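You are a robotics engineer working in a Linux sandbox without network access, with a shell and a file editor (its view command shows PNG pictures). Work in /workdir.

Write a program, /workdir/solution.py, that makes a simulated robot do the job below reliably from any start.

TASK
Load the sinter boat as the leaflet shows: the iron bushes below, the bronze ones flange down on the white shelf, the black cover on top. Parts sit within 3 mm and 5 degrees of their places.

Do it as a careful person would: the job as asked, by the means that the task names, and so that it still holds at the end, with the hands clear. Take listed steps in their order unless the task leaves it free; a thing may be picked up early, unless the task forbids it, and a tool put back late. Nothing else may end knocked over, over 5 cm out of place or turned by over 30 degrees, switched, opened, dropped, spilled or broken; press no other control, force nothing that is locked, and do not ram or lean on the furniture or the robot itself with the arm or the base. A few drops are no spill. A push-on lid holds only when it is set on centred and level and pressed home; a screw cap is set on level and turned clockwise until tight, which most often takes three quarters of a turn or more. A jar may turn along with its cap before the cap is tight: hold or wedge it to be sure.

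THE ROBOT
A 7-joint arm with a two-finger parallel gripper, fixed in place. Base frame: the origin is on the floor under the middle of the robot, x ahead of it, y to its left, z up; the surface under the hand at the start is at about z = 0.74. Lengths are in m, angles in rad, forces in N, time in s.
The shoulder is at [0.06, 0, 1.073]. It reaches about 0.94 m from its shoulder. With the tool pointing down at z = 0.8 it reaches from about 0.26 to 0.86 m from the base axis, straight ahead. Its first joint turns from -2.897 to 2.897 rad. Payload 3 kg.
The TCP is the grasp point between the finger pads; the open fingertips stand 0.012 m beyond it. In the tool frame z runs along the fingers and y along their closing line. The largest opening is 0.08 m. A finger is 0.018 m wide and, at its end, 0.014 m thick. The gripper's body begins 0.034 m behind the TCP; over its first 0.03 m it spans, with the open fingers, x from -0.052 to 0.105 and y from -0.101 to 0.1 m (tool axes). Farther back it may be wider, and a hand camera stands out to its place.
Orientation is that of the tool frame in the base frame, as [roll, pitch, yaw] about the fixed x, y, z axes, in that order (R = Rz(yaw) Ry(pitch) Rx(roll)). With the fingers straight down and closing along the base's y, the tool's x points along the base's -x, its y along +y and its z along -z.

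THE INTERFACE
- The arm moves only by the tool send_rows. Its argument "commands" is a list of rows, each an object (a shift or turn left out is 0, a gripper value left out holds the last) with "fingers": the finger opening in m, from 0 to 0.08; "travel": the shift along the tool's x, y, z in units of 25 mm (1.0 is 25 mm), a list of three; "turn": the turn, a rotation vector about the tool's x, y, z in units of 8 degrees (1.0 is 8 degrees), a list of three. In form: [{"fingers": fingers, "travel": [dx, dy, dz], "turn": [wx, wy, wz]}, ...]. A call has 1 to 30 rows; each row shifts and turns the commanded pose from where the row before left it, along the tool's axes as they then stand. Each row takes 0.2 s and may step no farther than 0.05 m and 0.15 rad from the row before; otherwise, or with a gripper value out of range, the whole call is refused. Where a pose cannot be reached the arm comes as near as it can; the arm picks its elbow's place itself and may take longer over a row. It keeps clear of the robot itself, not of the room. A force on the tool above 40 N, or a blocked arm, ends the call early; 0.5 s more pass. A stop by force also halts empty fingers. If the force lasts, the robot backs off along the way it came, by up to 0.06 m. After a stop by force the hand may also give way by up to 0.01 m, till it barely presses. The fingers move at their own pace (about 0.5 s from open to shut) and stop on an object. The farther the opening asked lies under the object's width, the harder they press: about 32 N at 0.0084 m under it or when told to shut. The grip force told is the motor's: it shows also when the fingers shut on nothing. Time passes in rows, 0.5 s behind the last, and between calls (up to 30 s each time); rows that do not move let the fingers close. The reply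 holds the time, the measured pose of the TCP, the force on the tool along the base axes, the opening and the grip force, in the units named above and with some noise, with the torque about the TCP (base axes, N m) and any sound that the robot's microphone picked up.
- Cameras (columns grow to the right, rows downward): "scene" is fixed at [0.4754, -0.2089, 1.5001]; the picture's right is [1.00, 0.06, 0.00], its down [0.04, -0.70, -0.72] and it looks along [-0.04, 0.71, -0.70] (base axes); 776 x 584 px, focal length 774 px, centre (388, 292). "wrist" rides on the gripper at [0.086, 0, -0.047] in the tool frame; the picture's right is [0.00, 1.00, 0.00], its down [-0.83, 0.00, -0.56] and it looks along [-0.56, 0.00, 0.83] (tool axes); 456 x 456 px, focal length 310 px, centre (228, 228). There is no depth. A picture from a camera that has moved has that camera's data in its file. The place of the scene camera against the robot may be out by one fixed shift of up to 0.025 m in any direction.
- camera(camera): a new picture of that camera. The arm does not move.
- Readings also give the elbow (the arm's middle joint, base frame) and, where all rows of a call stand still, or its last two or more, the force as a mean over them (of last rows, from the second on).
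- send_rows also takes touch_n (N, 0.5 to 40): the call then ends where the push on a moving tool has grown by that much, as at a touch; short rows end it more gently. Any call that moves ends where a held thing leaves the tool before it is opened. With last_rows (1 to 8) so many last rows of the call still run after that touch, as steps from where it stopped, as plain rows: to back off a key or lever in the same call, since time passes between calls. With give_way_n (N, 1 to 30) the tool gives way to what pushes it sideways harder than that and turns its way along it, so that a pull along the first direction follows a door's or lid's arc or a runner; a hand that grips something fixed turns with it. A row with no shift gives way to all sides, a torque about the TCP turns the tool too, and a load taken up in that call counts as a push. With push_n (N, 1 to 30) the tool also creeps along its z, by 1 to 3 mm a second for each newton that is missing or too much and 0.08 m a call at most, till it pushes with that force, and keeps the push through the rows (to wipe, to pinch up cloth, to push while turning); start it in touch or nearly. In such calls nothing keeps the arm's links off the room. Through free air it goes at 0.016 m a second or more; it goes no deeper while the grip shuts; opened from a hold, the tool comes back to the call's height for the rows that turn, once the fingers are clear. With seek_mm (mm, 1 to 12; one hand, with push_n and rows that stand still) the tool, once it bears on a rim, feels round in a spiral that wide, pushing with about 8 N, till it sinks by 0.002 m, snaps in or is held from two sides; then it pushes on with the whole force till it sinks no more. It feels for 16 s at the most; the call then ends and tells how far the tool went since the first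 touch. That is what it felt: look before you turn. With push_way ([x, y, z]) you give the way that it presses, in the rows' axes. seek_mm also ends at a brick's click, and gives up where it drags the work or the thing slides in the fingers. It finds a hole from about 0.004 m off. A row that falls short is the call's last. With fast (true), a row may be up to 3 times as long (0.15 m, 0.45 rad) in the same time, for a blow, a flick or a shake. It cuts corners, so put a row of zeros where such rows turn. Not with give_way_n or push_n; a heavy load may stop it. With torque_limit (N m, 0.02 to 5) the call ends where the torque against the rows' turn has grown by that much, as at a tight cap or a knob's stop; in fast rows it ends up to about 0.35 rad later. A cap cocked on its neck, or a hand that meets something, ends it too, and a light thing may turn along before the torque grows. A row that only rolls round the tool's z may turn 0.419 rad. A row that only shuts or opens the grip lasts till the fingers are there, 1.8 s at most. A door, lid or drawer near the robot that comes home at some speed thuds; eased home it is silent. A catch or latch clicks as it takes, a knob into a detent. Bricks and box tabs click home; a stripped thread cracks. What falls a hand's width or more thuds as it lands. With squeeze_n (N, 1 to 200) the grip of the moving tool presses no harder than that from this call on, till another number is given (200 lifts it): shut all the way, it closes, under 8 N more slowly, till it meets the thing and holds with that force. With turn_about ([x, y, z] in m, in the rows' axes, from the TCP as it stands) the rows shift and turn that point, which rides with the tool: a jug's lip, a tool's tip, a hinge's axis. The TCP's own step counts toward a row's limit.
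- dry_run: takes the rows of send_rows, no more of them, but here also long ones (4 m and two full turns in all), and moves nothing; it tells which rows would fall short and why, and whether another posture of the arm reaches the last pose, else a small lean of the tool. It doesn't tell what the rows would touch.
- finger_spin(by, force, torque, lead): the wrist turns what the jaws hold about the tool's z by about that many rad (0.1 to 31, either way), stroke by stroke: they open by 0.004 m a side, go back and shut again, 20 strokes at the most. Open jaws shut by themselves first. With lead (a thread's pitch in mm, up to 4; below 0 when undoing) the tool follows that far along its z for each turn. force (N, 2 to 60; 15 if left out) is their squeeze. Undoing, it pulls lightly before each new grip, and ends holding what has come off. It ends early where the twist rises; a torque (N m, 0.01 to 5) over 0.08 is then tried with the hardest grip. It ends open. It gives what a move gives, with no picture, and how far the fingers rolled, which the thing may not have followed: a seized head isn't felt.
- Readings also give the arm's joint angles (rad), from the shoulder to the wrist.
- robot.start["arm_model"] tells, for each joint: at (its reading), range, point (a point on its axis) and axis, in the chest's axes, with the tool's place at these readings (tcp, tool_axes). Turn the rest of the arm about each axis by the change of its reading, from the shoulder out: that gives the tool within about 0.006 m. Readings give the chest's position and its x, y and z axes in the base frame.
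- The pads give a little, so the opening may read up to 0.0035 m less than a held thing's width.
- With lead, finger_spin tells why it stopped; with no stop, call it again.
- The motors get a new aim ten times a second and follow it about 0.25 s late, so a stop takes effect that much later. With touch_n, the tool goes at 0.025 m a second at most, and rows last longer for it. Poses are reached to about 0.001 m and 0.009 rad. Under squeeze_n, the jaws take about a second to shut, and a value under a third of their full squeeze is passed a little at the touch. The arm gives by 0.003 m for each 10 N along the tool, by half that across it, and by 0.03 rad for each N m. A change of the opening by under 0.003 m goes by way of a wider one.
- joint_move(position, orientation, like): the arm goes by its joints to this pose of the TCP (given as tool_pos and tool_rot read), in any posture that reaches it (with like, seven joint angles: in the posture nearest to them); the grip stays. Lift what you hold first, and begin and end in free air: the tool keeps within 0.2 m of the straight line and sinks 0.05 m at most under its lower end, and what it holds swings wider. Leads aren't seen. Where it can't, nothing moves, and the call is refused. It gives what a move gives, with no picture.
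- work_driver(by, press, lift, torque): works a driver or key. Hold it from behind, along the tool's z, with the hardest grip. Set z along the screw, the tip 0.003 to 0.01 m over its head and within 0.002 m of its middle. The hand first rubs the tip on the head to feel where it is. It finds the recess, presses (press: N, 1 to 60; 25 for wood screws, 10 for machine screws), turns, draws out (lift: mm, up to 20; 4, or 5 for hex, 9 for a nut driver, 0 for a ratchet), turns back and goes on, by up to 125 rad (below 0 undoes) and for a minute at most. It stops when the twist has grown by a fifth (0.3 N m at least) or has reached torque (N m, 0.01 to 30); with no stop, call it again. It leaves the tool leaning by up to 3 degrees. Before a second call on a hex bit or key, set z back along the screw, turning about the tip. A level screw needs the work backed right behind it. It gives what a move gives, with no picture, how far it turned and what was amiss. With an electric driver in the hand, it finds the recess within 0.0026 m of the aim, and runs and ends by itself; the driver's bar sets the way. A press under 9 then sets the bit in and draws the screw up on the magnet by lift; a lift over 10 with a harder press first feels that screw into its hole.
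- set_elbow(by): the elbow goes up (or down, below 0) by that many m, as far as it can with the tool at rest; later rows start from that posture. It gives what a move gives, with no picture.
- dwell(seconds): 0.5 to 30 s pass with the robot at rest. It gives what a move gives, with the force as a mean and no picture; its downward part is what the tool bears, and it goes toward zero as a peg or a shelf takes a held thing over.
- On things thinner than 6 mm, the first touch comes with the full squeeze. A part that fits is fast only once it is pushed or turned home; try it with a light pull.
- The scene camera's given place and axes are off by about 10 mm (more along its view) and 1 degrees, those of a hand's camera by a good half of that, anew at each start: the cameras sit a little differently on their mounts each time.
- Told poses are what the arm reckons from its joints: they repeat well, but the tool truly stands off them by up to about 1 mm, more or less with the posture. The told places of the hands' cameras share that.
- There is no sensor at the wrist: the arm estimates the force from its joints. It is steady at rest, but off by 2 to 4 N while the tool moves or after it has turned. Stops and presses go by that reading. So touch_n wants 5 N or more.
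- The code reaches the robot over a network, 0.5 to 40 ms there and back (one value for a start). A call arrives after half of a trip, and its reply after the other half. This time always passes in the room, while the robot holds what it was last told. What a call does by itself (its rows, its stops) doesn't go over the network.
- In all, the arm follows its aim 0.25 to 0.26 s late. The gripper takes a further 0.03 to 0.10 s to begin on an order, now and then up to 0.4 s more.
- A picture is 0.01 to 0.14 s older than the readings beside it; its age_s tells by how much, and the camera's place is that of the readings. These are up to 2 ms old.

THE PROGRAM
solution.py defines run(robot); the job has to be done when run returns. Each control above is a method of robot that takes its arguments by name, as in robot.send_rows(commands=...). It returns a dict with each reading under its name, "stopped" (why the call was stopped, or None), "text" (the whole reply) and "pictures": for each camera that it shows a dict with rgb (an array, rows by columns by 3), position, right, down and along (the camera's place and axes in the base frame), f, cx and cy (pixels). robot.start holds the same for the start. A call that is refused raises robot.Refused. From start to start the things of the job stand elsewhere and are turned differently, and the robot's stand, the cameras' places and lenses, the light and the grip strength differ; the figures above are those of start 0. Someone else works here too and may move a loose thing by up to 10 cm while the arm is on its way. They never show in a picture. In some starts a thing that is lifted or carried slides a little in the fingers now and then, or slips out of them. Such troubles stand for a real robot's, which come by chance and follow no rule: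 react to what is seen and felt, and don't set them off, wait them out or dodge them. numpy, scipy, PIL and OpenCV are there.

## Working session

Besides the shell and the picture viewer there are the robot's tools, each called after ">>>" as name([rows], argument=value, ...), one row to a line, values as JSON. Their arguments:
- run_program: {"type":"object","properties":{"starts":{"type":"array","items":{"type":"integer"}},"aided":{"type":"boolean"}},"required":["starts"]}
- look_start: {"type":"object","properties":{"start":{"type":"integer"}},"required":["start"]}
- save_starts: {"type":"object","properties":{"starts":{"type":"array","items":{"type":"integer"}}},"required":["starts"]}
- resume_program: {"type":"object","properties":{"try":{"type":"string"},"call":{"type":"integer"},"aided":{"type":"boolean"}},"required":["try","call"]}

Start 0 reads:
clock: 0.0
tool_pos: [0.3355, 0.448, 1.0789]
tool_rot: [3.142, 0.0, -3.141]
contact_force: [0.0, 0.0, 0.0]
torque: [0.0, 0.0, 0.0]
grip_width: 0.0802
grasp_force: 0.0
joint angles: [1.018, -0.07, 0.002, 2.131, 0.0, 1.08, 1.019]
elbow: [0.0919, 0.0521, 1.394]
chest position: [0.0, -0.0001, 1.0729]
chest axes: [[1.0, 0.0, 0.0], [0.0, 1.0, 0.0], [0.0, 0.0, 1.0]]
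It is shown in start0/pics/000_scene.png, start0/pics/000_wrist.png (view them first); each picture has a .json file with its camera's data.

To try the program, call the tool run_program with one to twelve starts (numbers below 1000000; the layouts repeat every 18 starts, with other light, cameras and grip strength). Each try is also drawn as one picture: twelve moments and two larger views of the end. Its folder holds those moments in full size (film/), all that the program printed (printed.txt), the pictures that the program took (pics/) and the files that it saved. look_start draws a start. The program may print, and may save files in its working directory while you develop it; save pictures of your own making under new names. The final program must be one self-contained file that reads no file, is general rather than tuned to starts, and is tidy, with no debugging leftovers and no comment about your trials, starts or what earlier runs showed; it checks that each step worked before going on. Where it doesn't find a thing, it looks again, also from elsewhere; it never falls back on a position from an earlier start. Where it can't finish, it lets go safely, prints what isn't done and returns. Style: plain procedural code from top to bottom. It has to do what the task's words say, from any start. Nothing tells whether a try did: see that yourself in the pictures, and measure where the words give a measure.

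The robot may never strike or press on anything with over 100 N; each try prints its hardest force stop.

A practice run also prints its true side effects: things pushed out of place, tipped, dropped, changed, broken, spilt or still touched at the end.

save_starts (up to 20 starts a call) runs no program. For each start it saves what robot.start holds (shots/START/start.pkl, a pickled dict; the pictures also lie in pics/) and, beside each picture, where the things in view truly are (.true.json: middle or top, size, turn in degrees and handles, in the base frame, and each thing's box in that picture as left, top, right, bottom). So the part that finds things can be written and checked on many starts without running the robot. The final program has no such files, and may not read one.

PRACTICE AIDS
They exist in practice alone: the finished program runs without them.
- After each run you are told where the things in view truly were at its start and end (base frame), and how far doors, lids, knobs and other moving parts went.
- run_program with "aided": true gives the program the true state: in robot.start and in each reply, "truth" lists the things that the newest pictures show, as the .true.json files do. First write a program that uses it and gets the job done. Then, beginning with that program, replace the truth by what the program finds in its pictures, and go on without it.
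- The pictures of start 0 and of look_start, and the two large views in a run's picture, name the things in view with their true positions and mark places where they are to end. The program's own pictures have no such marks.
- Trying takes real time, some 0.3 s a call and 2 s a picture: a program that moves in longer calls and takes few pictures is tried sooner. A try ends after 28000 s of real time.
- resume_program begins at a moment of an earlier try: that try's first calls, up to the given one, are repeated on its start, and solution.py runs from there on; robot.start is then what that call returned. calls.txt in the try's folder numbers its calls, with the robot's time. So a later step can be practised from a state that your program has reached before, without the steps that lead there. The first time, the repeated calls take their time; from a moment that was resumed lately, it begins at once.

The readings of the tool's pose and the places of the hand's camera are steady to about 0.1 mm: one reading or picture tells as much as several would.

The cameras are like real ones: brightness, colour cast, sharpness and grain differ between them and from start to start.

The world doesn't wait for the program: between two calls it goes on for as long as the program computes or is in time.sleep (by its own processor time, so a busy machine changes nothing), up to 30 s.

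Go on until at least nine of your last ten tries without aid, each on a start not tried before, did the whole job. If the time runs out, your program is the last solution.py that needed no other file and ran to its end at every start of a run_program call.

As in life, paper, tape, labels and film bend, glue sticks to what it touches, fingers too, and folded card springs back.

```bash
cd /workdir; ls -laR . | head -50; cat start0/pics/*.json; nproc; python3 -c "import cv2, scipy, numpy; print(cv2.__version__, scipy.__version__, numpy.__version__)"; python3 --version
```

```text
.:
total 16
drwxr-xr-x  4 agent agent 4096 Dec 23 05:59 .
drwxr-xr-x 22 root  root  4096 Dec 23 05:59 ..
drwxr-xr-x  2 agent agent 4096 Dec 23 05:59 pics
drwxr-xr-x  3 agent agent 4096 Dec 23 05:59 start0

./pics:
total 8
drwxr-xr-x 2 agent agent 4096 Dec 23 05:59 .
drwxr-xr-x 4 agent agent 4096 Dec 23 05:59 ..

./start0:
total 12
drwxr-xr-x 3 agent agent 4096 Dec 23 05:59 .
drwxr-xr-x 4 agent agent 4096 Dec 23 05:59 ..
drwxr-xr-x 2 agent agent 4096 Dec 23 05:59 pics

./start0/pics:
total 992
drwxr-xr-x 2 agent agent   4096 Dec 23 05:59 .
drwxr-xr-x 3 agent agent   4096 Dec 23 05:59 ..
-rw-r--r-- 1 agent agent    197 Jan  1  1970 000_scene.json
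-rw-r--r-- 1 agent agent 683781 Jan  1  1970 000_scene.png
-rw-r--r-- 1 agent agent    195 Jan  1  1970 000_wrist.json
-rw-r--r-- 1 agent agent 312323 Jan  1  1970 000_wrist.png
{"position": [0.4754, -0.2089, 1.5001], "right": [0.9983, 0.0586, 0.0], "down": [0.0409, -0.6969, -0.716], "along": [-0.0419, 0.7147, -0.6981], "f": 774.1, "cx": 388.0, "cy": 292.0, "age_s": 0.085}{"position": [0.2495, 0.4485, 1.1256], "right": [-0.0009, 1.0, -0.0004], "down": [0.8268, 0.001, 0.5625], "along": [0.5625, 0.0001, -0.8268], "f": 309.9, "cx": 228.0, "cy": 228.0, "age_s": 0.107}2
4.12.0 1.16.1 2.3.5
Python 3.13.15
```

View /workdir/start0/pics/000_scene.png

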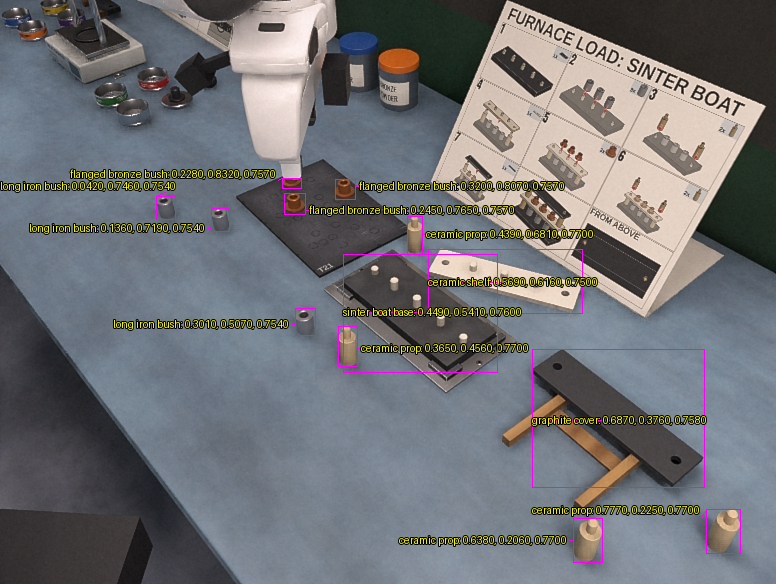

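View /workdir/start0/pics/000_wrist.png

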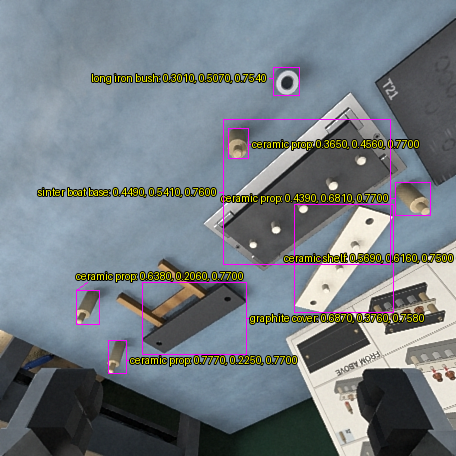

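>>> save_starts(starts=[0,1,2,3,4,5,6,7,8,9,10,11,12,13,14,15,16,17])

```text
shots/0: start.pkl, pics/000_scene.true.json, pics/000_wrist.true.json
shots/1: start.pkl, pics/000_scene.true.json, pics/000_wrist.true.json
shots/2: start.pkl, pics/000_scene.true.json, pics/000_wrist.true.json
shots/3: start.pkl, pics/000_scene.true.json, pics/000_wrist.true.json
shots/4: start.pkl, pics/000_scene.true.json, pics/000_wrist.true.json
shots/5: start.pkl, pics/000_scene.true.json, pics/000_wrist.true.json
shots/6: start.pkl, pics/000_scene.true.json, pics/000_wrist.true.json
shots/7: start.pkl, pics/000_scene.true.json, pics/000_wrist.true.json
shots/8: start.pkl, pics/000_scene.true.json, pics/000_wrist.true.json
shots/9: start.pkl, pics/000_scene.true.json, pics/000_wrist.true.json
shots/10: start.pkl, pics/000_scene.true.json, pics/000_wrist.true.json
shots/11: start.pkl, pics/000_scene.true.json, pics/000_wrist.true.json
shots/12: start.pkl, pics/000_scene.true.json, pics/000_wrist.true.json
shots/13: start.pkl, pics/000_scene.true.json, pics/000_wrist.true.json
shots/14: start.pkl, pics/000_scene.true.json, pics/000_wrist.true.json
shots/15: start.pkl, pics/000_scene.true.json, pics/000_wrist.true.json
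shots/16: start.pkl, pics/000_scene.true.json, pics/000_wrist.true.json
shots/17: start.pkl, pics/000_scene.true.json, pics/000_wrist.true.json
```

```bash
cd /workdir; ls shots/0 shots/0/pics; cat shots/0/pics/000_scene.true.json; echo; python3 -c "
import pickle
s=pickle.load(open('shots/0/start.pkl','rb'))
for k,v in s.items():
    if k=='pictures':
        for c,p in v.items(): print(c,{a:(b if a!='rgb' else b.shape) for a,b in p.items()})
    else: print(k,repr(v))
"
```

```text
shots/0:
pics
start.pkl

shots/0/pics:
000_scene.json
000_scene.png
000_scene.true.json
000_wrist.json
000_wrist.png
000_wrist.true.json
{"time_s": 0.0, "things": [{"name": "long iron bush", "centre": [0.301, 0.507, 0.754], "size": [0.024, 0.024, 0.028], "yaw": 37.0, "tilt": 0, "foot_top_z": [0.74, 0.768], "box": [295, 308, 315, 335]}, {"name": "flanged bronze bush", "centre": [0.245, 0.765, 0.757], "size": [0.032, 0.032, 0.022], "yaw": -21.0, "tilt": 0, "foot_top_z": [0.746, 0.768], "box": [284, 193, 305, 214]}, {"name": "long iron bush", "centre": [0.136, 0.719, 0.754], "size": [0.024, 0.024, 0.028], "yaw": -171.0, "tilt": 0, "foot_top_z": [0.74, 0.768], "box": [211, 208, 229, 231]}, {"name": "flanged bronze bush", "centre": [0.32, 0.807, 0.757], "size": [0.032, 0.032, 0.022], "yaw": -138.0, "tilt": 0, "foot_top_z": [0.746, 0.768], "box": [335, 179, 355, 199]}, {"name": "long iron bush", "centre": [0.042, 0.746, 0.754], "size": [0.024, 0.024, 0.028], "yaw": -136.0, "tilt": 0, "foot_top_z": [0.74, 0.768], "box": [156, 196, 175, 219]}, {"name": "flanged bronze bush", "centre": [0.228, 0.832, 0.757], "size": [0.032, 0.032, 0.022], "yaw": 62.0, "tilt": 0, "foot_top_z": [0.746, 0.768], "box": [282, 178, 301, 188]}, {"name": "ceramic prop", "centre": [0.439, 0.681, 0.77], "size": [0.022, 0.022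, 0.06], "yaw": 100.0, "tilt": 0, "foot_top_z": [0.74, 0.8], "box": [407, 216, 422, 254]}, {"name": "ceramic prop", "centre": [0.638, 0.206, 0.77], "size": [0.022, 0.022, 0.06], "yaw": -131.0, "tilt": 0, "foot_top_z": [0.74, 0.8], "box": [573, 518, 602, 562]}, {"name": "ceramic prop", "centre": [0.777, 0.225, 0.77], "size": [0.022, 0.022, 0.06], "yaw": -113.0, "tilt": 0, "foot_top_z": [0.74, 0.8], "box": [706, 509, 740, 553]}, {"name": "ceramic prop", "centre": [0.365, 0.456, 0.77], "size": [0.022, 0.022, 0.06], "yaw": 94.0, "tilt": 0, "foot_top_z": [0.74, 0.8], "box": [338, 326, 357, 366]}, {"name": "ceramic shelf", "centre": [0.569, 0.616, 0.75], "size": [0.21, 0.054, 0.02], "yaw": -19.0, "tilt": 0, "foot_top_z": [0.74, 0.76], "box": [428, 249, 582, 313]}, {"name": "graphite cover", "centre": [0.687, 0.376, 0.758], "size": [0.21, 0.054, 0.008], "yaw": -48.0, "tilt": 0, "foot_top_z": [0.754, 0.762], "box": [532, 349, 704, 487]}, {"name": "sinter boat base", "centre": [0.449, 0.541, 0.76], "size": [0.21, 0.09, 0.032], "yaw": -45.0, "tilt": 0, "foot_top_z": [0.744, 0.776], "box": [343, 254, 497, 372]}]}
stopped None
text 'clock: 0.0\ntool_pos: [0.3355, 0.448, 1.0789]\ntool_rot: [3.142, 0.0, -3.141]\ncontact_force: [0.0, 0.0, 0.0]\ntorque: [0.0, 0.0, 0.0]\ngrip_width: 0.0802\ngrasp_force: 0.0\njoint angles: [1.018, -0.07, 0.002, 2.131, 0.0, 1.08, 1.019]\nelbow: [0.0919, 0.0521, 1.394]\nchest position: [0.0, -0.0001, 1.0729]\nchest axes: [[1.0, 0.0, 0.0], [0.0, 1.0, 0.0], [0.0, 0.0, 1.0]]'
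clock 0.0
tool_pos [0.3355, 0.448, 1.0789]
tool_rot [3.142, 0.0, -3.141]
contact_force [0.0, 0.0, 0.0]
torque [0.0, 0.0, 0.0]
grip_width 0.0802
grasp_force 0.0
joint angles [1.018, -0.07, 0.002, 2.131, 0.0, 1.08, 1.019]
elbow [0.0919, 0.0521, 1.394]
chest position [0.0, -0.0001, 1.0729]
chest axes [[1.0, 0.0, 0.0], [0.0, 1.0, 0.0], [0.0, 0.0, 1.0]]
scene {'position': array([ 0.4754, -0.2089,  1.5001]), 'right': array([0.9983, 0.0586, 0.    ]), 'down': array([ 0.0409, -0.6969, -0.716 ]), 'along': array([-0.0419,  0.7147, -0.6981]), 'f': 774.1, 'cx': 388.0, 'cy': 292.0, 'age_s': 0.085, 'rgb': (584, 776, 3)}
wrist {'position': array([0.2495, 0.4485, 1.1256]), 'right': array([-9.e-04,  1.e+00, -4.e-04]), 'down': array([0.8268, 0.001 , 0.5625]), 'along': array([ 5.625e-01,  1.000e-04, -8.268e-01]), 'f': 309.9, 'cx': 228.0, 'cy': 228.0, 'age_s': 0.107, 'rgb': (456, 456, 3)}
arm_model {'at': [1.0177, -0.06912, 0.00192, 2.1307, 0.00035, 1.08001, 1.01962], 'range': [[-2.86234, 2.86234], [-1.72788, 1.72788], [-2.86234, 2.86234], [0.10472, 3.03687], [-2.86234, 2.86234], [-0.57596, 3.12414], [-3.64774, 2.07694]], 'point': [[0.06, 0.0, 0.0], [0.06, 0.0, 0.0], [0.0485, -0.0185, 0.3152], [0.0917, 0.0516, 0.3209], [0.2894, 0.3732, 0.2127], [0.2894, 0.3732, 0.2127], [0.3355, 0.4481, 0.1057]], 'axis': [[0.0, 0.0, 1.0], [-0.8509, 0.5253, 0.0], [-0.0362, -0.0587, 0.9976], [-0.8519, 0.5238, -0.0001], [0.462, 0.7513, -0.4714], [-0.8518, 0.5239, 0.0001], [-0.0002, 0.0, -1.0]], 'slides': [False, False, False, False, False, False, False], 'tcp': [0.3355, 0.4481, 0.0057], 'tool_axes': [[-1.0, 0.0003, 0.0002], [0.0003, 1.0, 0.0], [-0.0002, 0.0, -1.0]]}
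```

```bash
cd /workdir; mkdir -p v; python3 -c "
from PIL import Image
im=Image.open('shots/0/pics/000_scene.png').crop((420,0,776,320)).resize((1424,1280),Image.LANCZOS); im.save('v/leaf.png')
ims=[Image.open(f'shots/{i}/pics/000_scene.png') for i in range(18)]
for k in range(3):
    M=Image.new('RGB',(776*2,584*3))
    for j in range(6): M.paste(ims[k*6+j],((j%2)*776,(j//2)*584))
    M.save(f'v/m{k}.png')
"
```

```text
(no output)
```

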